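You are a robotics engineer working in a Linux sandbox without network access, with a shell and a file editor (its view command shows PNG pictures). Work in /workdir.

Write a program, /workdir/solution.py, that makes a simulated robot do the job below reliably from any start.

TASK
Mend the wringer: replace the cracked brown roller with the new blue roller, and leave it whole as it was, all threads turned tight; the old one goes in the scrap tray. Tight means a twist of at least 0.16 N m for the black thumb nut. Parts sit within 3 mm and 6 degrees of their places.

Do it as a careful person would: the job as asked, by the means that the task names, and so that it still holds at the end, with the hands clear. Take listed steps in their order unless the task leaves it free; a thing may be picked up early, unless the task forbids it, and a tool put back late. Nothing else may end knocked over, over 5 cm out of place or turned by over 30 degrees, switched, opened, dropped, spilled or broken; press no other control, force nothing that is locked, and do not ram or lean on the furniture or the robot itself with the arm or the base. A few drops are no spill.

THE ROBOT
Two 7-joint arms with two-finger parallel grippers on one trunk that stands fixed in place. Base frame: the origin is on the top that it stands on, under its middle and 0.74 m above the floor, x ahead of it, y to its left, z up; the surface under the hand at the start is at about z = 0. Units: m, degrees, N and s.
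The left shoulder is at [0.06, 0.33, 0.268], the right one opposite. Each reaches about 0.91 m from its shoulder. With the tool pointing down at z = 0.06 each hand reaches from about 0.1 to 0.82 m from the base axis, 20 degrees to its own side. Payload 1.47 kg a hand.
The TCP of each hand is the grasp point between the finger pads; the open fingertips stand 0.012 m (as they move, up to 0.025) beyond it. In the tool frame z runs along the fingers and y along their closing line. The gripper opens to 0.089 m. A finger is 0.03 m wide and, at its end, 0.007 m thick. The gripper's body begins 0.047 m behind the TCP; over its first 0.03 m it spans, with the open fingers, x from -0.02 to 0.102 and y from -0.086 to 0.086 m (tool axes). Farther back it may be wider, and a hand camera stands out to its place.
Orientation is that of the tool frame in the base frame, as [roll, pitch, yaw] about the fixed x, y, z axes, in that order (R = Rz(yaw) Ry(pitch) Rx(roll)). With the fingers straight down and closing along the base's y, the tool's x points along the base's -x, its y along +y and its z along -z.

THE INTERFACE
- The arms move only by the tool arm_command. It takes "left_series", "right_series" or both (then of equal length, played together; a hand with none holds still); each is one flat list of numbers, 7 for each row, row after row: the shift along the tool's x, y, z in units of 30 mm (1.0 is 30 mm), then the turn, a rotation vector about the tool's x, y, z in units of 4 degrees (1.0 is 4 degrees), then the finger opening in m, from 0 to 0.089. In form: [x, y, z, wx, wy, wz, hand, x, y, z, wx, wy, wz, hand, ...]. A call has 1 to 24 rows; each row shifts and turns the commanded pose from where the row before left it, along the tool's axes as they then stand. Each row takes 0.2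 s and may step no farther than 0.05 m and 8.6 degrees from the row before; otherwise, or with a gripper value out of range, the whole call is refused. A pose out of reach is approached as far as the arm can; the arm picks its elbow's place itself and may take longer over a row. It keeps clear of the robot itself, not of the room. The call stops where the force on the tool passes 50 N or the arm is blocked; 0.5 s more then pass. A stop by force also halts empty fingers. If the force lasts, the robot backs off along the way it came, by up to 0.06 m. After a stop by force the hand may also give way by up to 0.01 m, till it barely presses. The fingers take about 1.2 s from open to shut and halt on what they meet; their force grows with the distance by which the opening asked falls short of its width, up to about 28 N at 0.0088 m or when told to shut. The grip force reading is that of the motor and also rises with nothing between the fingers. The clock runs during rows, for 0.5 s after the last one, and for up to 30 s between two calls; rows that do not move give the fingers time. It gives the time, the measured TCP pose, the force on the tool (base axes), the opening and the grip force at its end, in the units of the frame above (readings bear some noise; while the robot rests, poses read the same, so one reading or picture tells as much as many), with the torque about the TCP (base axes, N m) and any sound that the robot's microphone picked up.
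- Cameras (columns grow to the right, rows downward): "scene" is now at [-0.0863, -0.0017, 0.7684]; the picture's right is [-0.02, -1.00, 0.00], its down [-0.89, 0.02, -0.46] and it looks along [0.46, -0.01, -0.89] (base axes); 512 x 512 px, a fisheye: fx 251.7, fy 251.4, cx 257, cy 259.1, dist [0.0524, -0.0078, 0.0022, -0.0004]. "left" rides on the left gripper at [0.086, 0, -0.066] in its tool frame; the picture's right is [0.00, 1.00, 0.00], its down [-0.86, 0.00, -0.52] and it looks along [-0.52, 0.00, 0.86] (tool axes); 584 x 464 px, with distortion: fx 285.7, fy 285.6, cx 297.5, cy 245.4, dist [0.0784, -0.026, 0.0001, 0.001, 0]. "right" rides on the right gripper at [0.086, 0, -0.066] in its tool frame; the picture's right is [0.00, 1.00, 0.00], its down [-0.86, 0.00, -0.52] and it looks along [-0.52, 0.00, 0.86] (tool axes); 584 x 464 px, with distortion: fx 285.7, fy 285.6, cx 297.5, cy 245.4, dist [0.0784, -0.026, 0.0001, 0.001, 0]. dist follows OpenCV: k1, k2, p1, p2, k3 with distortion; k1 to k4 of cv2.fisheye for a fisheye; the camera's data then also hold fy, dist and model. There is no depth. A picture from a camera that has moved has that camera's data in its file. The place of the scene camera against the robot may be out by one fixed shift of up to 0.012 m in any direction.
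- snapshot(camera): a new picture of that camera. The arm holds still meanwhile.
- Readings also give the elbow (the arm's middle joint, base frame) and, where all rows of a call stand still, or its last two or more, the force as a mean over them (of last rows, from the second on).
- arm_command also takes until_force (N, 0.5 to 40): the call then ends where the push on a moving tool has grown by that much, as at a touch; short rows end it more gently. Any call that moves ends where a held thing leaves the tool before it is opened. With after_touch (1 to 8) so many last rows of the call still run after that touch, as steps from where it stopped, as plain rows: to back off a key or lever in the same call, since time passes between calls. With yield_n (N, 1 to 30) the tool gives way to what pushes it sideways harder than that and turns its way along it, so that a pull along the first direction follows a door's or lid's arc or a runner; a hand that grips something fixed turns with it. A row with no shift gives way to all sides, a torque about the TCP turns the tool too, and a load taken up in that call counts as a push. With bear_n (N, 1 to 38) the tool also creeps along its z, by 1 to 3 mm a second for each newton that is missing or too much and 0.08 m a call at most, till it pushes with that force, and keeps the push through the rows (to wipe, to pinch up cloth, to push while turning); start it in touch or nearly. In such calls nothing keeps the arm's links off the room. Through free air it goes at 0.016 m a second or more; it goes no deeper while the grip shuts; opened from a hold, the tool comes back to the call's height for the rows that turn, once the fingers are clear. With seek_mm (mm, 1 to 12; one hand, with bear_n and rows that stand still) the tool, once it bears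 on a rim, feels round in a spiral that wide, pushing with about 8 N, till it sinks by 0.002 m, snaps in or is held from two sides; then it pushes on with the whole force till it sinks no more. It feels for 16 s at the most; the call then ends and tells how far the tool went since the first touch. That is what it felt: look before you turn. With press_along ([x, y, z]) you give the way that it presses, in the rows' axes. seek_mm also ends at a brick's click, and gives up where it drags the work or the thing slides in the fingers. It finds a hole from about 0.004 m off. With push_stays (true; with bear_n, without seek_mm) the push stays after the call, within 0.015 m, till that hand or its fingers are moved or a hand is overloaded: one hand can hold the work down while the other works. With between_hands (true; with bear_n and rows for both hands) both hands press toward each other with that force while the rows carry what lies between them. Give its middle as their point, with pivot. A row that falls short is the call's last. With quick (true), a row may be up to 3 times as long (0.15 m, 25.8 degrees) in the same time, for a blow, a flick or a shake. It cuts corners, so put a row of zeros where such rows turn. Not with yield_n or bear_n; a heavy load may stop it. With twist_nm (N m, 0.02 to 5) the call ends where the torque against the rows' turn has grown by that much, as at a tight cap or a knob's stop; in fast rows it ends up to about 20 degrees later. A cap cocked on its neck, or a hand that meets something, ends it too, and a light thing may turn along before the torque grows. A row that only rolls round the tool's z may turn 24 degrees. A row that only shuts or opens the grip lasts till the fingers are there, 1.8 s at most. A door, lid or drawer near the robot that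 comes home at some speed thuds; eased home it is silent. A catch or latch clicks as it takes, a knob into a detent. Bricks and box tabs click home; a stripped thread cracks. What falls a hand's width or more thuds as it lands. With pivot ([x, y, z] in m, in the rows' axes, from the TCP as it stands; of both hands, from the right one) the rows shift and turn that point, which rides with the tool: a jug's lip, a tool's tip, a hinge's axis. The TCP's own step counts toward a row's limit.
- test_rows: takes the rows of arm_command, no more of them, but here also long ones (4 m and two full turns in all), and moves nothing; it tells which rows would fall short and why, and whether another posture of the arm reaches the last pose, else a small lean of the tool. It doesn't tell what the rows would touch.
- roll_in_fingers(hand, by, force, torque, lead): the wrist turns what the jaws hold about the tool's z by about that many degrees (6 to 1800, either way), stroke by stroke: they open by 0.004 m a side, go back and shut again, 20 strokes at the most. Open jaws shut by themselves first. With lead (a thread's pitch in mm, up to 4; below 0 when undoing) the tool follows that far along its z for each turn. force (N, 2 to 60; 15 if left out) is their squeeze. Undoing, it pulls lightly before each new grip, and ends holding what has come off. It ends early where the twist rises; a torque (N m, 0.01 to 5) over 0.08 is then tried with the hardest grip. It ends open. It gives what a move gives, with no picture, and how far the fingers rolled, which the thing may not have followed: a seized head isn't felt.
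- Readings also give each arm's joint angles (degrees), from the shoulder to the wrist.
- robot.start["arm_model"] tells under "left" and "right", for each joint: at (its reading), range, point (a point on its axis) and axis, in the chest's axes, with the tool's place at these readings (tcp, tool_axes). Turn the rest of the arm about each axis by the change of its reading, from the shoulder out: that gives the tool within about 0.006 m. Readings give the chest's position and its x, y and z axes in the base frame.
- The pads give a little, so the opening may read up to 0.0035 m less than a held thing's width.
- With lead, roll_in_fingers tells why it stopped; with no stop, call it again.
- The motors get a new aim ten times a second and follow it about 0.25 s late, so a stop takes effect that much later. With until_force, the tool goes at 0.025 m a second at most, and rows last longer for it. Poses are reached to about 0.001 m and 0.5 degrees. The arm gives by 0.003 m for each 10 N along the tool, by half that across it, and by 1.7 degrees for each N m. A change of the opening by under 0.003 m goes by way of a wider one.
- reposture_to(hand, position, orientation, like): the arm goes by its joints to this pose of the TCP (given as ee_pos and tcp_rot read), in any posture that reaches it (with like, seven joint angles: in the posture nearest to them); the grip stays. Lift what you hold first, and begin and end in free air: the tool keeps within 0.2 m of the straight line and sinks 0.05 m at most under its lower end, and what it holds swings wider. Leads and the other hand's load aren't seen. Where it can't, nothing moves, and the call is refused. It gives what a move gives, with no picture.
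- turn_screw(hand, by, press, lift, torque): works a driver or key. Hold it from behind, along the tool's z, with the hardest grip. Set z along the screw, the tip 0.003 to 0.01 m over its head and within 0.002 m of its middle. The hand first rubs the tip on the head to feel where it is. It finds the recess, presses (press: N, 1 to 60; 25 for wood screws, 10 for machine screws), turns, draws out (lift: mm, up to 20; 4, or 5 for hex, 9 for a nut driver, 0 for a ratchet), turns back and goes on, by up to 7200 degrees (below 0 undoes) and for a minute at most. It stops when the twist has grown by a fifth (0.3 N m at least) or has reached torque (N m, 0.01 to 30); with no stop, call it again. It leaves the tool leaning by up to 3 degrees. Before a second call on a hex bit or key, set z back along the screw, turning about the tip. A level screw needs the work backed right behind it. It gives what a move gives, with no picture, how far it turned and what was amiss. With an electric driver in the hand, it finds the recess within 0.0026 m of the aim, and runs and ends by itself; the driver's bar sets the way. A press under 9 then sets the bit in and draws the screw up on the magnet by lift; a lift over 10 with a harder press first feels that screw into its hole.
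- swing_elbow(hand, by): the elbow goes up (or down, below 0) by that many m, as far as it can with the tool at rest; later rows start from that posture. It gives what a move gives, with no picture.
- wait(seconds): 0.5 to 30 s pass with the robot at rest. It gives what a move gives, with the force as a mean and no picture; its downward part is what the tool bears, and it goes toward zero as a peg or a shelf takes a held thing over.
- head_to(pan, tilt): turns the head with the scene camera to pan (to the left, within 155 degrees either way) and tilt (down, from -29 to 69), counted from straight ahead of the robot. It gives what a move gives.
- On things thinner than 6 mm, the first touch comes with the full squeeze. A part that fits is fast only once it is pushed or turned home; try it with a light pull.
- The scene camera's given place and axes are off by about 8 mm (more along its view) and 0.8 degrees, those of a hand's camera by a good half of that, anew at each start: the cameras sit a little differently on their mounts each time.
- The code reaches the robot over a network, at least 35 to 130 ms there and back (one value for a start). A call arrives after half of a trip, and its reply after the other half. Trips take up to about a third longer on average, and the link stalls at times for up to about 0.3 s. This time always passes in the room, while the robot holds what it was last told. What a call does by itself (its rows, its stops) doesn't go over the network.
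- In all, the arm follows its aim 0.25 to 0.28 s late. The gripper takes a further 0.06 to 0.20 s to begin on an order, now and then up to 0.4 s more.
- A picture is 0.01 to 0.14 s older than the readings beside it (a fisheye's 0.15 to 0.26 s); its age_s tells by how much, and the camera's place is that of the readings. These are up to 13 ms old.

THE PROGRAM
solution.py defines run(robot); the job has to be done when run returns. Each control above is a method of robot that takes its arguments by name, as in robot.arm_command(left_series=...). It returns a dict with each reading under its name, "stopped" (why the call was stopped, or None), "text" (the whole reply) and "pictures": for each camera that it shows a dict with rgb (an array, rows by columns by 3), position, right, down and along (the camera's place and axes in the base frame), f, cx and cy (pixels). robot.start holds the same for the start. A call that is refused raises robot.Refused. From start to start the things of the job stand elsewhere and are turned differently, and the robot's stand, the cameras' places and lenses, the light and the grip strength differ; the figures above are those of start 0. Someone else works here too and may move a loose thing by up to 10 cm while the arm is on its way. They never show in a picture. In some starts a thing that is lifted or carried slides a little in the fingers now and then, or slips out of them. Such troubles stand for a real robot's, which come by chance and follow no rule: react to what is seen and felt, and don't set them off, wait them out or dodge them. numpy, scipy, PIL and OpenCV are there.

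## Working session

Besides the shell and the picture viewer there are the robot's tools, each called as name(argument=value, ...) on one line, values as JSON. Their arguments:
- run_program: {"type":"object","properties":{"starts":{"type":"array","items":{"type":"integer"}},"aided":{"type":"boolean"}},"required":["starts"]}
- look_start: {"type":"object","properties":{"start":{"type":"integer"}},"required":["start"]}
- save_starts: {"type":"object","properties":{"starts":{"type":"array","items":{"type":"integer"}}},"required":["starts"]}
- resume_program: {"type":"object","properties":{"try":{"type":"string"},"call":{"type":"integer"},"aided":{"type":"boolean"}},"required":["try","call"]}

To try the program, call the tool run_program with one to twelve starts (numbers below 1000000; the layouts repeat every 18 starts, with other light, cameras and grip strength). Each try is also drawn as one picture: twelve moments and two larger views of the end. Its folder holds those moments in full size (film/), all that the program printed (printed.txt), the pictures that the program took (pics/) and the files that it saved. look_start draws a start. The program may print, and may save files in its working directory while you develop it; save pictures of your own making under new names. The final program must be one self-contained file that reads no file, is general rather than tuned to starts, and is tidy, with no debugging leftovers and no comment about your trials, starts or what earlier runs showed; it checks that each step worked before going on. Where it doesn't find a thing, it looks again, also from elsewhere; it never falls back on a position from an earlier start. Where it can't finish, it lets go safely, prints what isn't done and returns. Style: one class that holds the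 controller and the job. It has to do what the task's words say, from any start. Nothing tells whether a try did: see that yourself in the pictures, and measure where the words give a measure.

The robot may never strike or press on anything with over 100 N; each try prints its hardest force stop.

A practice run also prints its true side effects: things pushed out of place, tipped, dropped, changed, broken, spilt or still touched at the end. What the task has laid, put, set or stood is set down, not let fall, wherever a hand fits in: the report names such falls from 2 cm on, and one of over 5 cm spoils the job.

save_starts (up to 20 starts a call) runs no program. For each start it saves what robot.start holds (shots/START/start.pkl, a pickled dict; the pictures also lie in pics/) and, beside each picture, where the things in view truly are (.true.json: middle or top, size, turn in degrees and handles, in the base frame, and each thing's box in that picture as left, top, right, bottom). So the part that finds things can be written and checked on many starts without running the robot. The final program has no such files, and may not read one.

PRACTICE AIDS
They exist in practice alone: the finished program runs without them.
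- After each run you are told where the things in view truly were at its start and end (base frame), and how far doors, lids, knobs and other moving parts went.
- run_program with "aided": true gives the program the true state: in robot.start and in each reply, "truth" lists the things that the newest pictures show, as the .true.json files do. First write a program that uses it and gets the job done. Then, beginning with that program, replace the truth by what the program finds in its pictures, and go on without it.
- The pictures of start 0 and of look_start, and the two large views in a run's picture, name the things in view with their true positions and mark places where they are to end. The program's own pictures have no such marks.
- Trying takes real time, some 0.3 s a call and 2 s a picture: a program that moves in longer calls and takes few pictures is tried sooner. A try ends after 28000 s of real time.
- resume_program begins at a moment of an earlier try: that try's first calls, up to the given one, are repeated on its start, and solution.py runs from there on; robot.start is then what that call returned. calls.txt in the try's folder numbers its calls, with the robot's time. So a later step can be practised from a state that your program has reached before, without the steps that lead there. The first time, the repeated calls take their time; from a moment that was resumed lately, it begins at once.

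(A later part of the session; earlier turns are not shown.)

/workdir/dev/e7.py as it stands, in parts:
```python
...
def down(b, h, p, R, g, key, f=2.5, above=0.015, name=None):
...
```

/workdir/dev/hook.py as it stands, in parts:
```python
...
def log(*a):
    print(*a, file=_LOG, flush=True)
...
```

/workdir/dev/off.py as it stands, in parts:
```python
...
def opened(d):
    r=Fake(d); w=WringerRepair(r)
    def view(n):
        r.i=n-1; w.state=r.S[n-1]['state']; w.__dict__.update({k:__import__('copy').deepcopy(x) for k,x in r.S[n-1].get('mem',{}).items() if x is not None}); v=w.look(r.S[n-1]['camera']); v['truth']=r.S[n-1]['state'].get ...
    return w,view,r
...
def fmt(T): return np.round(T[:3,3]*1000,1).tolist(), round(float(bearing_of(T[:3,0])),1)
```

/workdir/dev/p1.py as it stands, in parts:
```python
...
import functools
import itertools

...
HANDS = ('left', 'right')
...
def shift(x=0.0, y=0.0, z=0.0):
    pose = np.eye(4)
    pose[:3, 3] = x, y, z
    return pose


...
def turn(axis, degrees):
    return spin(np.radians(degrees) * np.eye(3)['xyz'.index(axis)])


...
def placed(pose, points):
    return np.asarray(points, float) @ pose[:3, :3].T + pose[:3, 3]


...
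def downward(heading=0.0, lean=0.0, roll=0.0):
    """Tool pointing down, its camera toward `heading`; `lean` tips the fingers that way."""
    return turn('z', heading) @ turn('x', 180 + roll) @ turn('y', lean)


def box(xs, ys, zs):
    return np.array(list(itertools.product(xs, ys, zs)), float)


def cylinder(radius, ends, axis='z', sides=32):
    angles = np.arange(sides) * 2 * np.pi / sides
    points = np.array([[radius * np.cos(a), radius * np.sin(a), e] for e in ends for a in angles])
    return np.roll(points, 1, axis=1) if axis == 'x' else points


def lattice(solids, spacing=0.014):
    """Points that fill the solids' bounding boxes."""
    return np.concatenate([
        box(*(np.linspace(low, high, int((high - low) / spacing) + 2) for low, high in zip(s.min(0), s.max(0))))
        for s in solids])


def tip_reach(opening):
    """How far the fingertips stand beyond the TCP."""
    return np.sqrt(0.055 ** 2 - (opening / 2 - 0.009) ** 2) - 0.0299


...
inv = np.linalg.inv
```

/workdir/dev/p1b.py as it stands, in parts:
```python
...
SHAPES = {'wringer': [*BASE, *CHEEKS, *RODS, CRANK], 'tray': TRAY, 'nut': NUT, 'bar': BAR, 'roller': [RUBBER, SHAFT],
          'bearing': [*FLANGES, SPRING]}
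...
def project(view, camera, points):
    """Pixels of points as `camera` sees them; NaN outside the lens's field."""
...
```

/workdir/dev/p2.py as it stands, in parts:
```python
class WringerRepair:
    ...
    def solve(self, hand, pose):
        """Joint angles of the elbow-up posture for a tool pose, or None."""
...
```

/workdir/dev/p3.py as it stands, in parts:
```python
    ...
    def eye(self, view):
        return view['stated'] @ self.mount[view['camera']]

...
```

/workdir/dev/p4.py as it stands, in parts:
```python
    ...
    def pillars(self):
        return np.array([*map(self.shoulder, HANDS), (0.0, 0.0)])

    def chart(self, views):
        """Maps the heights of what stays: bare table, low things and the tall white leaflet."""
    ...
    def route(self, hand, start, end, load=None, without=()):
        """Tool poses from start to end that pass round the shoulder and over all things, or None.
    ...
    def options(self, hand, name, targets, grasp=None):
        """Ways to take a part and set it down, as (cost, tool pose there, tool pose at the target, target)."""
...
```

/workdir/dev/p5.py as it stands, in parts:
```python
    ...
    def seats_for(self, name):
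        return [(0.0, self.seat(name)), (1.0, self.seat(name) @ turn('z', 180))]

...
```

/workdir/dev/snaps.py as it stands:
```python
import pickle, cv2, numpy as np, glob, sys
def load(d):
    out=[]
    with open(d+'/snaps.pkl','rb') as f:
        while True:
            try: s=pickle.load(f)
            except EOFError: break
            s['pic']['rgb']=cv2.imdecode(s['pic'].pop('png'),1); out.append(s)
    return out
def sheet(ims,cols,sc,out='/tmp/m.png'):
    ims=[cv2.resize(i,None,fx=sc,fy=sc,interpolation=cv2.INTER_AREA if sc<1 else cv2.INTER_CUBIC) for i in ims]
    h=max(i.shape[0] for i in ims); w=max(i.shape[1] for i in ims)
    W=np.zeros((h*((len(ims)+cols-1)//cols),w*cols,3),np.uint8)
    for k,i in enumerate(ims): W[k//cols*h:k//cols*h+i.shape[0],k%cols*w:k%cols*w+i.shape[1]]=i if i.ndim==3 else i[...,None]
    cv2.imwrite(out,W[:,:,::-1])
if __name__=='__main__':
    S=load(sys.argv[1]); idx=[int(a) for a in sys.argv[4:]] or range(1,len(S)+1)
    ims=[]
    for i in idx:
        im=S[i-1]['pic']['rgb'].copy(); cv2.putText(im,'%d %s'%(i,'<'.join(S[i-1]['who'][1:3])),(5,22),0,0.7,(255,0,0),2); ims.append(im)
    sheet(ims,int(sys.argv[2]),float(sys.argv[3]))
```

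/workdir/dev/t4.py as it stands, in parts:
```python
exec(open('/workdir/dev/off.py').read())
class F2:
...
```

```bash
cd /workdir; grep -E "^#|true|  test" runs/010_start23/log.txt | cut -c1-330 | tail -22; grep -E "^#|true|  test" runs/010_start22/log.txt | cut -c1-200 | tail -16; grep -h "  test" runs/010_start19/log.txt | cut -c22-120 | sort | uniq -c | sort -rn | head
```

```text
  true [('ap tray', [0.365, -0.33, 0.015], -90.0, 0), ('umb nut', [0.17, -0.11, 0.009], -116.0, 0)]
# recognise tray ([368.0, -326.0, 0.0], 3.0) 0.82 ([365.8, -327.2, 0.0], -0.1) 0.75 moved [0.0035 3.1441]
  true [(' roller', [0.294, 0.02, 0.102], -90.0, 6), ('bearing', [0.172, 0.052, 0.021], -90.0, 0)]
  test reachable<plan left hand would fall short: row 20, 21 (row 20: the arm is stretched; short by 0.02 m and 3.0 degrees; another posture of the arm reaches the last pos
  test reachable<plan left hand would fall short: row 20 (row 20: the arm is stretched; short by 0.017 m and 2.0 degrees; another posture of the arm reaches the last pose)
  test reachable<plan left hand would fall short: row 20 (row 20: the arm is stretched; short by 0.019 m and 2.0 degrees; another posture of the arm reaches the last pose)
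  test reachable<plan every row is in reach
# plan old roller left ([294.6, 19.4, 109.0], -90.0) [-0.  0. -1.] ([365.8, -326.3, 30.9], -0.1) [-0.   -0.14 -0.99]
  true [(' roller', [0.295, 0.02, 0.102], -90.0, 5), ('bearing', [0.172, 0.052, 0.021], -90.0, 0)]
# in fingers old roller ([294.9, 19.4, 82.0], -89.8) ([294.4, 18.0, 82.0], -89.8) 0.64 along -1.44
# set down old roller 0.7 True
  true [('bearing', [0.172, 0.052, 0.021], -90.0, 0), (' spring', [0.172, 0.052, 0.043], -90.0, 0)]
# recognise new roller ([114.0, 224.0, 0.0], 174.0) 0.99 ([118.7, 221.0, 0.0], -4.6) 0.98 moved [0.0112 4.5726]
  test reachable<plan every row is in reach
# plan new roller left ([118.3, 216.6, 35.4], 175.4) [ 0.02  0.27 -0.96] ([294.6, 19.4, 118.0], -90.0) [-0.  0. -1.]
  true [(' roller', [0.057, 0.171, 0.02], -124.0, 95), ('bearing', [0.172, 0.052, 0.021], -90.0, 0)]
# hover new roller ([118.5, 218.9, 0.0], -5.0) 0.03 [0.002  0.4449]
  true [('bearing', [0.172, 0.052, 0.021], -90.0, 0), (' spring', [0.172, 0.052, 0.043], -90.0, 0)]
# recognise new roller ([50.7, 173.0, 0.0], 57.0) 0.83 ([55.8, 169.3, 0.0], 56.0) 0.85 moved [ 0.0814 60.5391]
  true [(' roller', [0.057, 0.171, 0.02], -124.0, 95), ('bearing', [0.172, 0.052, 0.021], -90.0, 0)]
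# recognise new roller ([59.8, 177.3, 0.0], 57.0) 0.94 ([57.2, 170.7, 0.0], 56.2) 0.94 moved [0.0019 0.2656]
  true [(' roller', [0.057, 0.171, 0.02], -124.0, 95), ('bearing', [0.172, 0.052, 0.021], -90.0, 0)]
  true [(' roller', [0.245, 0.02, 0.102], -90.0, 6), (' spring', [0.384, -0.007, 0.043], -119.0, 0)]
# in fingers old roller ([245.4, 20.6, 82.0], -89.8) ([245.5, 19.5, 82.0], -89.8) 0.68 along -1.08
# set down old roller 4.3 True
  true [(' roller', [0.257, 0.21, 0.02], -179.0, 174), ('umb nut', [0.389, 0.13, 0.009], 28.0, 0)]
# recognise new roller ([254.0, 210.0, 0.0], 3.0) 0.85 ([257.8, 209.7, 0.0], 0.6) 0.95 moved [0.0038 0.6432]
  test reachable<plan every row is in reach
# plan new roller left ([291.9, 214.4, 34.8], 176.4) [-0.26 -0.27 -0.93] ([245.2, 54.7, 117.4], -90.0) [-0.   -0.26 -0.97]
  true [(' roller', [0.257, 0.21, 0.02], -179.0, 174), ('umb nut', [0.389, 0.13, 0.009], 28.0, 0)]
# hover new roller ([256.7, 209.9, 0.0], 0.6) 0.8 [0.0011 0.0631]
  true [(' roller', [0.257, 0.21, 0.02], -179.0, 175), ('umb nut', [0.389, 0.13, 0.009], 28.0, 0)]
# in fingers new roller ([257.8, 209.7, 0.1], 0.7) ([257.3, 210.4, 0.1], 0.7) 0.95 along -0.44
# fit in new roller (0.0, 0.0) 3 24.4 [ 0.2 -0.7]
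# fit in new roller (0.0, 0.0) 8 -0.2 [0.2 0.4]
  true [('bearing', [0.385, -0.006, 0.021], -120.0, 0), (' spring', [0.384, -0.007, 0.043], -119.0, 0)]
# recognise near bearing ([384.5, -7.6, 0.0], 0.0) 0.3 ([381.7, -2.2, 0.0], 146.7) 0.95 moved [1.15000e-02 9.32483e+01]
  true [('bearing', [0.385, -0.006, 0.021], -120.0, 0), (' spring', [0.384, -0.007, 0.043], -119.0, 0)]
     40  left hand would fall short: row 7, 8, 9 (row 7: the arm would meet the robot's body; short by 0.01
     28  left hand would fall short: row 7, 8, 9 (row 7: the arm would meet the robot's body; short by 0.00
      8  every row is in reach
      4  left hand would fall short: row 8 (row 8: the arm would meet the robot's body; short by 0.029 m an
      3  left hand would fall short: row 8, 9, 10 (row 8: the arm would meet the robot's body; short by 0.0
      3  left hand would fall short: row 8, 9 (row 8: the arm would meet the robot's body; short by 0.038 m
      3  left hand would fall short: row 8, 9 (row 8: the arm would meet the robot's body; short by 0.033 m
      3  left hand would fall short: row 8 (row 8: the arm would meet the robot's body; short by 0.025 m an
      1  left hand would fall short: row 7, 8, 9, 19, 20, 21 (row 7: the arm would meet the robot's body; s
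      1  left hand would fall short: row 7, 8, 9, 16, 17, 18, 19, 20, 21 (row 7: the arm would meet the rob
```

```bash
cd /workdir; cat > /tmp/t3.py <<'E'
exec(open('/workdir/dev/off.py').read())
ims=[]
for s in (19,22,23,29):
    w,view,r=opened('/workdir/runs/010_start%d'%s)
    k=0
    for i,x in enumerate(r.S):
        if x['camera']!='left' or x['who'][1] in ('survey','circle'): continue
        T=[t for t in x['state']['truth'] if t['name']=='bronze bearing' and t['centre'][2]<.03]
        if not T: continue
        v=view(i+1)
        t=min(T,key=lambda t:np.linalg.norm(np.array(t['centre'])-v['stated'][:3,3]))
        d=np.linalg.norm(np.array(t['centre'])-v['stated'][:3,3])
        if d>0.33 or k>=6: continue
        k+=1
        c=project(v,w.eye(v),np.array(t['centre']))
        sz=int(286*0.075/d); im=cv2.getRectSubPix(v['rgb'],(sz,sz),tuple(c)); im=cv2.resize(im,(240,240),interpolation=cv2.INTER_CUBIC)
        cv2.putText(im,'%d.%d'%(s,i+1),(3,15),0,.5,(255,0,0),1)
        ims.append(im)
sheet(ims,6,1)
E
python3 /tmp/t3.py
```

```text
(no output)
```

View /tmp/m.png

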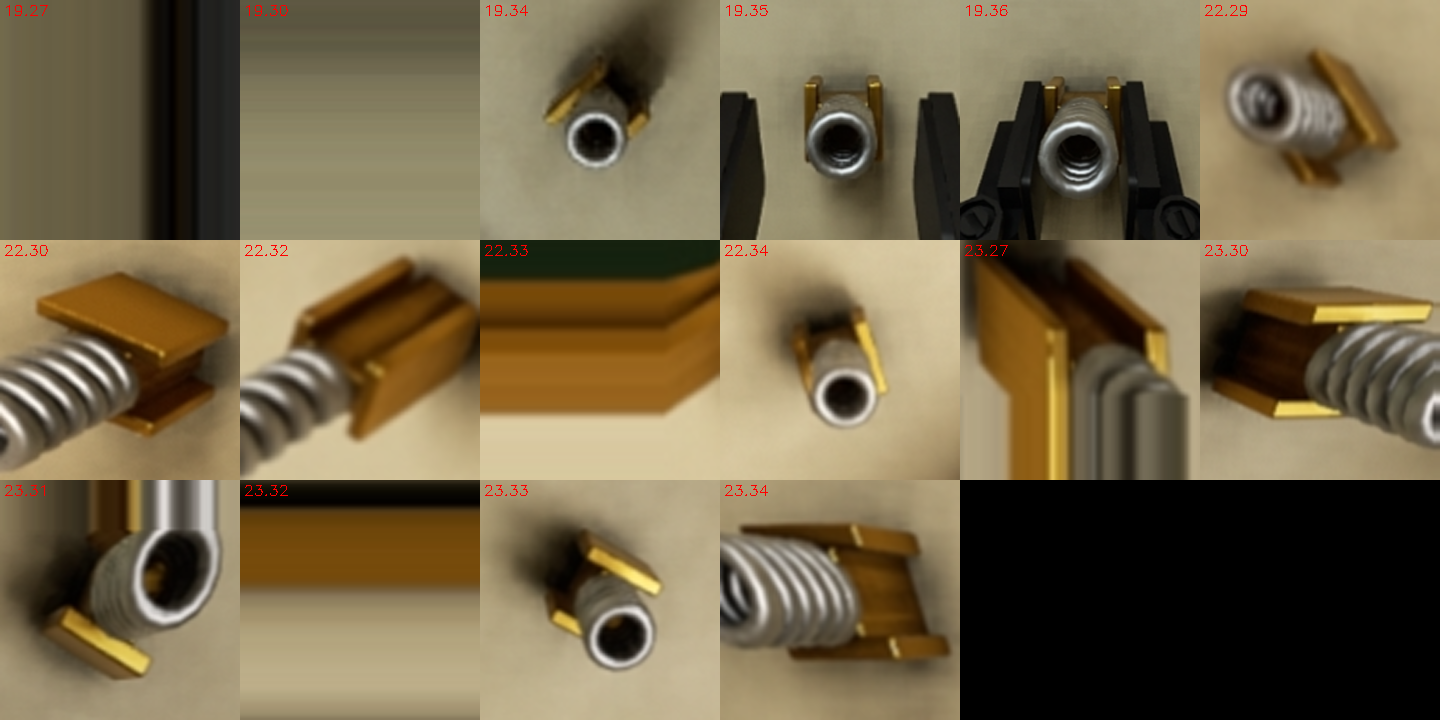

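```bash
cd /workdir; cat >> dev/off.py <<'E'
def rechart(w,view,n):
    V=[view(i) for i in range(1,9)]; view(n); keep=dict(w.poses); m=dict(w.mount); c=set(w.calibrated)
    view(10); w.mount={k:np.eye(4) for k in w.mount}; w.poses={k:w.poses[k] for k in ('wringer','tray','new roller')}; w.chart(V)
    return view(n)
E
cat > /tmp/t5.py <<'E'
exec(open('/workdir/dev/off.py').read())
w,view,r=opened('/workdir/runs/010_start23'); n=len(r.S); rechart(w,view,n)
name='new roller'; print(fmt(w.poses[name]))
for h in HANDS:
    w.opening[h]=0.056
    o=w.options(h,name,w.seats_for(name)[:1]); print(h,len(o))
    for c,pick,put,t in o[:150:25]:
        ld=placed(inv(pick)@w.poses[name],lattice(SHAPES['roller']))
        P=placed(pick,ld); d=np.linalg.norm(P[:,None,:2]-w.pillars(),axis=2).min(0)
        print(round(c,2),fmt(pick),np.round(pick[:3,2],2),np.round(w.solve(h,pick)),np.round(d,3),w.route(h,pick,put,ld,[name]) is not None)
E
python3 /tmp/t5.py; python3 dev/snaps.py runs/010_start23 2 1 $(grep -c "  snap" runs/010_start23/log.txt) 3
```

```text
([57.2, 170.7, 0.0], 56.2)
left 267
2.62 ([60.8, 168.2, 35.4], -123.8) [-0.23  0.15 -0.96] [ 47. -36.  42. 178.  46.  54. -78.] [0.079 0.402 0.068] False
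3.36 ([52.5, 155.8, 35.4], -123.8) [-0.23  0.15 -0.96] [ 74. -28.  11. 178.  25.  43. -62.] [0.079 0.402 0.068] False
3.64 ([52.5, 155.8, 35.4], 56.2) [-0.23  0.15 -0.96] [ 74. -27.  10. 178.  25.  43. 118.] [0.079 0.402 0.068] False
3.83 ([62.7, 175.4, 33.7], 51.6) [ 0.18  0.48 -0.86] [ 97. -10.   0. 166.  -8.  55. 158.] [0.079 0.402 0.068] False
4.14 ([53.4, 160.5, 38.0], 51.6) [ 0.18  0.48 -0.86] [ 99.  -8.   0. 163.  -7.  56. 159.] [0.079 0.402 0.068] False
4.41 ([45.1, 148.1, 38.0], 51.6) [ 0.18  0.48 -0.86] [100.  -5.   0. 160.  -6.  56. 159.] [0.079 0.402 0.068] False
right 330
0.25 ([57.2, 170.7, 27.0], 56.2) [ 0. -0. -1.] [ 90.  24.   0. 122.  -0.  34.  34.] [0.079 0.402 0.068] False
1.77 ([59.0, 169.4, 35.8], 56.2) [-0.12  0.08 -0.99] [ 89.  21.   0. 126.  14.  29.  20.] [0.079 0.402 0.068] False
2.29 ([56.6, 166.0, 35.3], 54.1) [ 0.03  0.29 -0.96] [ 89.  18.   0. 137. -12.   8.  46.] [0.079 0.402 0.068] False
2.88 ([54.1, 166.2, 40.3], 56.2) [ 0.14  0.22 -0.97] [ 91.  18.   0. 133. -27.  19.  60.] [0.079 0.402 0.068] False
3.08 ([56.5, 164.6, 40.1], 54.1) [ 0.03  0.29 -0.96] [ 89.  17.   0. 138. -12.   8.  46.] [0.079 0.402 0.068] False
3.49 ([52.7, 164.0, 33.8], 56.2) [ 0.28  0.42 -0.87] [ 91.  19.   0. 133. -82.  17. 112.] [0.079 0.402 0.068] False
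```

View /tmp/m.png

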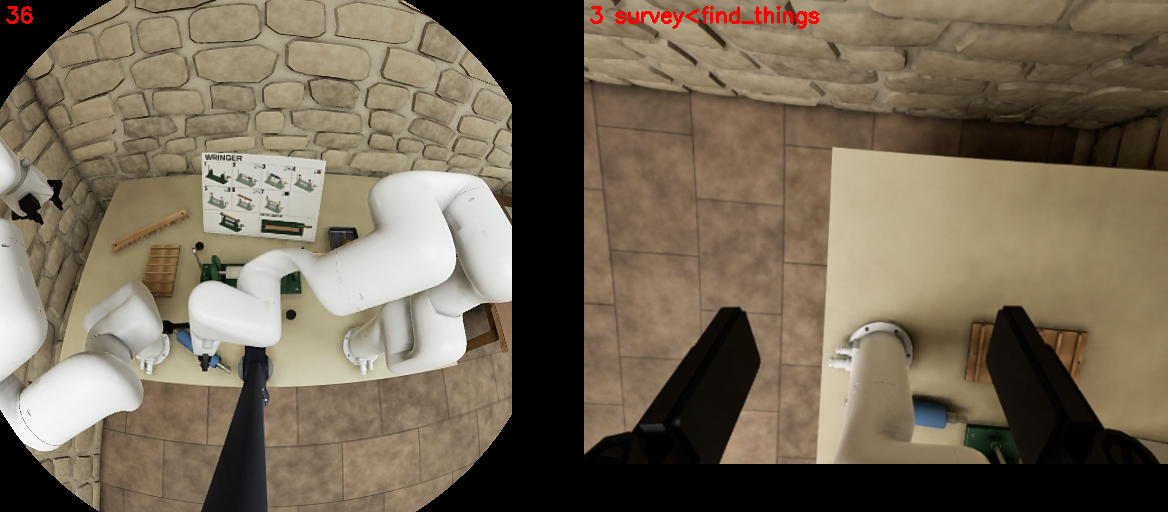

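```bash
cd /workdir; cat > dev/p1b.py <<'E'

# Sizes of the parts (m). A thing's frame stands under its middle, x along the wringer's axis.
ROD_SPAN, CHEEK_SPAN = 0.15, 0.105
PITCH, THREAD = 0.00125, 0.009
RUBBER = cylinder(0.02, (-0.0717, 0.0717), 'x') + [0, 0, 0.02]
RODS = [cylinder(0.004, (0.0, 0.2015)) + [x, 0, 0] for x in (-ROD_SPAN, ROD_SPAN)]
CHEEKS = [box((x - 0.007, x + 0.007), (-half, half), (0.0, top))
          for x in (-CHEEK_SPAN, CHEEK_SPAN) for half, top in ((0.042, 0.09), (0.024, 0.128))]
BASE = [box((-0.168, 0.168), (-0.05, 0.05), (0.0, 0.01)), box((-0.1, 0.1), (-0.02, 0.02), (0.0, 0.08)),
        box((0.07, 0.1), (-0.05, 0.05), (0.0, 0.08))]
CRANK = box((0.115, 0.24), (-0.05, 0.05), (0.0, 0.14))
BLOCK = [box((-0.012, -0.0082), (-0.012, 0.012), (0.0, 0.028)), box((0.0082, 0.012), (-0.012, 0.012), (0.0, 0.028)),
         box((-0.0082, 0.0082), (-0.0065, 0.0065), (0.0, 0.028)), cylinder(0.0045, (0.028, 0.042), sides=12)]
SPRING = cylinder(0.009, (0.0, 0.03), sides=24)
SPRING_SEAT = shift(z=0.028)

# Where the parts sit in the wringer, whose x points to the crank, and how far above that they enter it.
SEATS = {'near nut': shift(-ROD_SPAN, 0, 0.1865), 'far nut': shift(ROD_SPAN, 0, 0.1865), 'bar': shift(z=0.166),
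         'near spring': shift(-CHEEK_SPAN, 0, 0.136), 'far spring': shift(CHEEK_SPAN, 0, 0.136),
         'near bearing': shift(-CHEEK_SPAN, 0, 0.108), 'far bearing': shift(CHEEK_SPAN, 0, 0.108),
         'old roller': shift(z=0.082), 'new roller': shift(z=0.082)}
ENTRY = {'nut': 0.006, 'bar': 0.0355, 'spring': 0.014, 'bearing': 0.019, 'roller': 0.034}
SEARCH = [(0.0, 0.0)] + [(r * np.cos(a), r * np.sin(a))
                         for r in (0.0008, 0.0016) for a in np.radians([0, 180, 90, 270, 45, 225, 135, 315])]

MAP_CORNER, MAP_CELL, MAP_SHAPE = np.array([-0.35, -0.95]), 0.005, (400, 260)
TABLE_MIDDLE = np.array([0.2, 0.0])
LOW, HOVER, STROKE = 0.025, 0.055, 300.0
TURN_LEANS = (-15.0, 60.0)


def patch(length, width, z, x=0.0):
    return box((x - length / 2, x + length / 2), (-width / 2, width / 2), (z,))


def model(solids, pattern, colour=None, mix=None, **details):
    """What the program knows about a kind of thing in one way of resting.

    solids: its convex pieces; pattern: (colour, flat region, weight) as seen from above; mix: the blend of
    redness, blueness and brightness in which its outline stands out; outlined and hiding: the pieces that make
    this outline and those that may cover it; period: the turn after which it looks the same (0 if round).
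    For gripping: the height z and width of the grip, the opening beforehand, how far the fingertips may reach
    beyond the grip and that lie off the middle, and the hand's headings, leans and rolls."""
    usual = dict(outlined=solids, hiding=[], period=180, offsets=(0,), headings=(0, 180), leans=(0,), rolls=(0,),
                 turns_to=None)
    return SimpleNamespace(solids=solids, pattern=pattern, colour=colour, mix=mix, **{**usual, **details})


def toppled(kind, z, turning, **details):
    """The model of a small part that rests another way up, with its grip at height z."""
    upright = vars(MODELS[kind])
    rest = shift(z=z) @ turning @ shift(z=-upright['z'])
    moved = {key: [placed(rest, solid) for solid in upright[key]] for key in ('solids', 'outlined', 'hiding')}
    usual = dict(z=z, rest=rest, period=360, headings=(0, 180), leans=(0, 20), depths=(z - 0.0022, z - 0.008, z - 0.013),
                 turns_to=kind)
    return SimpleNamespace(**{**upright, **moved, **usual, **details})


def spot(colour, size, z, weight):
    return [(colour, patch(size, size, z), weight), (colour, patch(0.065, 0.065, z), -weight)]


ROLLER = dict(solids=[RUBBER, cylinder(0.009, (-0.118, 0.118), 'x') + [0, 0, 0.02]], outlined=[RUBBER], z=0.02,
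              width=0.04, opening=0.056, depths=(0.017, 0.008, 0.003), offsets=(0, 0.015, -0.015, 0.03, -0.03),
              leans=(0, 15, 30), rolls=(0, 8, -8, 16, -16, 26, -26))
ROUND = dict(period=0, headings=range(0, 360, 15))
MODELS = {
    'wringer': model([*BASE, *CHEEKS, *RODS, CRANK],
                     [('wood', patch(0.25, 0.024, 0.186), 0.3), ('green', patch(0.32, 0.09, 0.01), 0.3),
                      ('dark', patch(0.02, 0.02, 0.2, ROD_SPAN), 0.2), ('dark', patch(0.02, 0.02, 0.2, -ROD_SPAN), 0.2)]),
    'tray': model([box((-0.14, 0.14), (-0.055, 0.055), (0.0, 0.03))],
                  [('grey', patch(0.27, 0.1, 0.015), 2.2), ('grey', patch(0.33, 0.16, 0.015), -2.2)], 'grey', (0, 2, -0.5)),
    'new roller': model(pattern=[('blue', patch(0.15, 0.04, 0.02), 1.0)], colour='blue', mix=(-1, 1, 0), **ROLLER),
    'old roller': model(pattern=[('wood', patch(0.15, 0.04, 0.02), 1.6), ('wood', patch(0.21, 0.075, 0.02), -1.6)],
                        colour='wood', mix=(2, -1, 0), **ROLLER),
    'bar': model([box((-0.168, 0.168), (-0.017, 0.017), (0.0, 0.02))],
                 [('wood', patch(0.336, 0.034, 0.015), 1.7), ('wood', patch(0.36, 0.08, 0.015), -1.7)], 'wood', (3, -1, 0.6),
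                 z=0.01, width=0.034, opening=0.052, depths=(0.0078, 0.004, 0.0), offsets=(0, 0.025, -0.025), leans=(0, 15, 30)),
    'nut': model([cylinder(0.0152, (0.006, 0.017)), cylinder(0.0095, (0.0, 0.006))], spot('dark', 0.024, 0.012, 1.3),
                 'dark', (0, 2, -0.5), z=0.0115, width=0.0304, opening=0.046, depths=(0.0093,), **ROUND),
    'bearing': model([*BLOCK, placed(SPRING_SEAT, SPRING)], spot('brass', 0.026, 0.016, 2.5), 'metal', (1, -1.5, 0),
                     outlined=BLOCK, hiding=[placed(SPRING_SEAT, SPRING)],
                     z=0.015, width=0.024, opening=0.036, depths=(0.003,), headings=(90, -90), leans=(32,)),
    'spring': model([SPRING], spot('grey', 0.018, 0.012, 1.6), 'grey', (0, 2, 0),
                    z=0.015, width=0.018, opening=0.034, depths=(0.003,), **ROUND),
}
MODELS['lying nut'] = toppled('nut', 0.0152, turn('y', 90))
MODELS['upturned nut'] = toppled('nut', 0.0055, turn('y', 180), turns_to='lying nut', **ROUND)
MODELS['lying bearing'] = toppled('bearing', 0.012, turn('y', 90))
MODELS['edgewise bearing'] = toppled('bearing', 0.012, turn('y', 90) @ turn('z', 90))
MODELS['lying spring'] = toppled('spring', 0.009, turn('y', 90), period=180)


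def kind_of(name):
    return name.split()[-1]


def holds(part):
    """Ways to hold a part, each as two lists of (cost, tool pose in its frame): for taking it and for setting
    it down. A round part may be set down turned about its axis, and a toppled one is turned up on the way."""
    def tools(cost, z, headings, lean, rolls, offset, inward):
        back = shift(inward[0], 0, inward[1] - tip_reach(part.width))
        return [(cost + abs(roll) / 60, turn('z', heading) @ shift(offset, 0, z) @ downward(0, lean, roll) @ back)
                for heading in headings for roll in rolls]

    ways = []
    for lean, depth, offset in itertools.product(part.leans, part.depths, part.offsets):
        cost = (lean - part.leans[0]) / 60 + (part.depths[0] - depth) / 0.016 + (offset / 0.025) ** 2 + 2 * bool(part.turns_to)
        poses = tools(cost, part.z, part.headings, lean, part.rolls, offset, (0, depth))
        ways += [(poses, poses)] if len(poses) > 2 or part.turns_to else [([pose], [pose]) for pose in poses]
    if part.turns_to:
        leans, heights = np.radians(TURN_LEANS), np.array([part.z, MODELS[part.turns_to].z])
        inward = np.linalg.solve(np.transpose([-np.sin(leans), np.cos(leans)]), heights - 0.0025 - 0.015 * abs(np.sin(leans)))
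        headings = range(0, 360, part.period or 15), range(0, 360, 30)
        ways.append([tools(0, z, heading, lean, (0,), 0, inward) for z, heading, lean in zip(heights, headings, TURN_LEANS)])
    return ways


def tones(rgb):
    """Redness, blueness and brightness of each pixel against the table top's."""
    logs = np.log(cv2.GaussianBlur(rgb.astype(np.float32), (0, 0), 0.9) + 10)
    image = np.dstack([logs[..., 0] - logs[..., 1], logs[..., 2] - logs[..., 1], logs[..., 1]])
    pixels, table = image[::3, ::3].reshape(-1, 3), np.array([0.06, -0.24, 5.1], np.float32)
    for reach in (0.09, 0.06, 0.04):
        near = (np.abs(pixels[:, :2] - table[:2]) < [reach, 1.5 * reach]).all(1) & (pixels[:, 2] > 4.5)
        if near.mean() > 0.03:
            table = np.median(pixels[near], axis=0)
    return image - table


def colour_mask(image, colour):
    red, blue, light = image[..., 0], image[..., 1], image[..., 2]
    redder, bluer = red + 0.13 * light, blue - 0.2 * light
    neutral = (bluer > 0.08) & (blue > 0.02) & (blue < 0.33) & (red > -0.18) & (red < 0.08)
    brass = (red - blue > 0.4) & (blue < -0.15)
    return {
        'table': lambda: (np.abs(redder) < 0.04) & (np.abs(bluer) < 0.06) & (light > -1.0),
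        'wood': lambda: (redder > 0.06) & (bluer < -0.02) & (light > -1.0),
        'brass': lambda: brass,
        'metal': lambda: brass | neutral,
        'green': lambda: (red < -0.2) & (blue < 0.2),
        'blue': lambda: (red < -0.25) & (blue > 0.33),
        'grey': lambda: neutral,
        'dark': lambda: neutral & (light < -0.35),
        'white': lambda: neutral & (light > -0.35),
    }[colour]()


def project(view, camera, points):
    """Pixels of points as `camera` sees them; NaN outside the lens's field."""
    x, y, z = np.moveaxis(placed(inv(camera), points), -1, 0)
    k, radius = view['dist'], np.hypot(x, y) + 1e-12
    off_axis = np.arctan2(radius, z)
    if view['model'] == 'fisheye':
        scale = off_axis * np.polyval([*k[3::-1], 1], off_axis ** 2) / radius
        u, v = x * scale, y * scale
    else:
        x, y = (np.tan(np.minimum(off_axis, 1.0)) * value / radius for value in (x, y))
        square = x * x + y * y
        scale = np.polyval([k[4], k[1], k[0], 1], square)
        u = x * scale + 2 * k[2] * x * y + k[3] * (square + 2 * x * x)
        v = y * scale + 2 * k[3] * x * y + k[2] * (square + 2 * y * y)
    pixels = np.stack([view['cx'] + view['f'] * u, view['cy'] + view['fy'] * v], -1)
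    return np.where((off_axis < 1.1)[..., None], pixels, np.nan)


def look_up(image, pixels):
    """Image values at an array (rows x columns x 2) of pixels; 0 outside."""
    pixels = np.nan_to_num(pixels, nan=-9.0).astype(np.float32)
    return cv2.remap(image.astype(np.float32), pixels, None, cv2.INTER_LINEAR)


def fill_hull(image, points, value):
    points = points[np.isfinite(points[:, 0])]
    if len(points) > 2:
        cv2.fillConvexPoly(image, cv2.convexHull(np.round(points * 16).astype(np.int32)), float(value), shift=4)
    return image


def grid(origin, cell, shape, z):
    """Points of a level grid whose columns run along x and rows along y."""
    rows, columns = np.indices(shape)
    return np.dstack([origin[0] + cell * columns, origin[1] + cell * rows, np.full(shape, z)])
E
sed -i 's/^import itertools$/import itertools\nfrom types import SimpleNamespace/' dev/p1.py
cat > /tmp/t6.py <<'E'
exec(open('/workdir/dev/off.py').read())
ims=[]
for s,L in ((19,(34,35,36)),(22,(29,30,32,34)),(23,(30,33,34)),(29,(26,))):
    w,view,r=opened('/workdir/runs/010_start%d'%s)
    for i in L:
        x=r.S[i-1]; v=view(i)
        T=[t for t in x['state']['truth'] if t['name']=='bronze bearing']
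        t=min(T,key=lambda t:np.linalg.norm(np.array(t['centre'])-v['stated'][:3,3])+t['centre'][2]*3)
        d=np.linalg.norm(np.array(t['centre'])-v['stated'][:3,3])
        c=project(v,w.eye(v),np.array(t['centre']))
        sz=int(286*0.085/d)
        m=v['rgb']//3; m[colour_mask(v['tones'],'brass')]=(255,200,0); m[colour_mask(v['tones'],'grey')]=(120,160,255)
        for a in (v['rgb'],m):
            im=cv2.getRectSubPix(a,(sz,sz),tuple(c)); im=cv2.resize(im,(180,180),interpolation=cv2.INTER_CUBIC); ims.append(im)
sheet(ims,8,1)
E
python3 /tmp/t6.py
```

```text
(no output)
```

View /tmp/m.png

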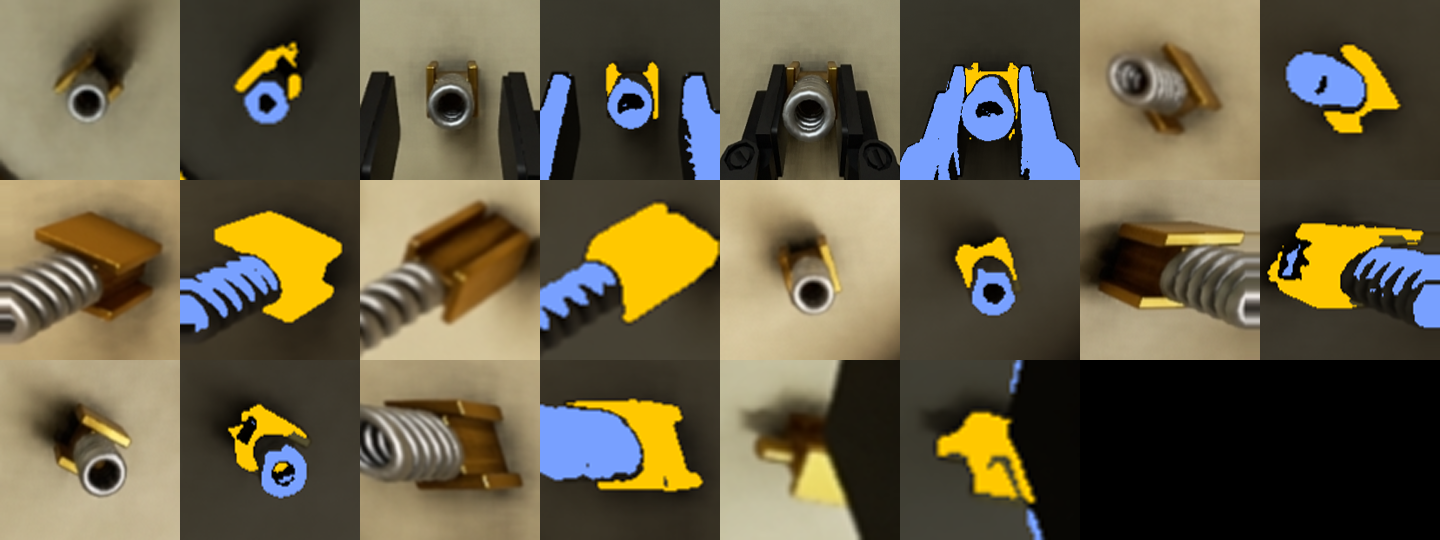

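```bash
cd /workdir && ls dev && wc -l dev/p*.py && cat dev/p1.py
```

```text
base.py
base2.py
c1.py
cam.py
devrun.py
e1.py
e2.py
e3.py
e4.py
e5.py
e6.py
e7.py
hook.py
kin.py
mk.sh
mont.py
o1.py
off.py
p1.py
p1b.py
p2.py
p3.py
p4.py
p5.py
s1.py
snaps.py
t1.py
t2.py
t3.py
t4.py
t5.py
t6.py
t7.py
t8.py
w1.py
   98 dev/p1.py
  183 dev/p1b.py
  140 dev/p2.py
  140 dev/p3.py
  191 dev/p4.py
  342 dev/p5.py
 1094 total
"""Replaces the cracked roller of a table wringer with the new one."""
import functools
import itertools
from types import SimpleNamespace

import cv2
import numpy as np
from scipy.ndimage import maximum_filter1d
from scipy.spatial.transform import Rotation

HANDS = ('left', 'right')
OPEN = 0.089


def shift(x=0.0, y=0.0, z=0.0):
    pose = np.eye(4)
    pose[:3, 3] = x, y, z
    return pose


def spin(vector):
    pose = np.eye(4)
    pose[:3, :3] = cv2.Rodrigues(np.asarray(vector, float))[0]
    return pose


def turn(axis, degrees):
    return spin(np.radians(degrees) * np.eye(3)['xyz'.index(axis)])


def turn_vector(pose):
    return Rotation.from_matrix(pose[:3, :3]).as_rotvec()


def placed(pose, points):
    return np.asarray(points, float) @ pose[:3, :3].T + pose[:3, 3]


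def at_height(pose, z):
    return shift(z=z - pose[2, 3]) @ pose


def gap(a, b):
    """Distance (m) and angle (degrees) between two poses."""
    return np.linalg.norm(a[:3, 3] - b[:3, 3]), np.degrees(np.linalg.norm(turn_vector(inv(a) @ b)))


def bearing_of(vector):
    return np.degrees(np.arctan2(vector[1], vector[0]))


def wrap(degrees):
    return (degrees + 180) % 360 - 180


def downward(heading=0.0, lean=0.0, roll=0.0):
    """Tool pointing down, its camera toward `heading`; `lean` tips the fingers that way."""
    return turn('z', heading) @ turn('x', 180 + roll) @ turn('y', lean)


def box(xs, ys, zs):
    return np.array(list(itertools.product(xs, ys, zs)), float)


def cylinder(radius, ends, axis='z', sides=32):
    angles = np.arange(sides) * 2 * np.pi / sides
    points = np.array([[radius * np.cos(a), radius * np.sin(a), e] for e in ends for a in angles])
    return np.roll(points, 1, axis=1) if axis == 'x' else points


def lattice(solids, spacing=0.014):
    """Points that fill the solids' bounding boxes."""
    return np.concatenate([
        box(*(np.linspace(low, high, int((high - low) / spacing) + 2) for low, high in zip(s.min(0), s.max(0))))
        for s in solids])


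def tip_reach(opening):
    """How far the fingertips stand beyond the TCP."""
    return np.sqrt(0.055 ** 2 - (opening / 2 - 0.009) ** 2) - 0.0299


def finger_solids(opening):
    tip, inner = tip_reach(opening), opening / 2
    sections = [(0.015, 0.008, tip - 0.02, tip), (0.016, 0.017, tip - 0.044, tip - 0.02),
                (0.02, 0.04, -0.06, tip - 0.044)]
    return [box((-half, half), (side * inner, side * (inner + thick)), (back, front))
            for side in (1, -1) for half, thick, back, front in sections]


@functools.lru_cache
def gripper_points(opening):
    body = [box((-0.04, 0.04), (-0.075, 0.075), (-0.09, -0.047)), box((-0.05, 0.05), (-0.052, 0.052), (-0.3, -0.09)),
            box((0.03, 0.104), (-0.024, 0.024), (-0.1, -0.045))]
    return np.concatenate([lattice(finger_solids(opening), 0.008), lattice(body, 0.02)])


inv = np.linalg.inv
```

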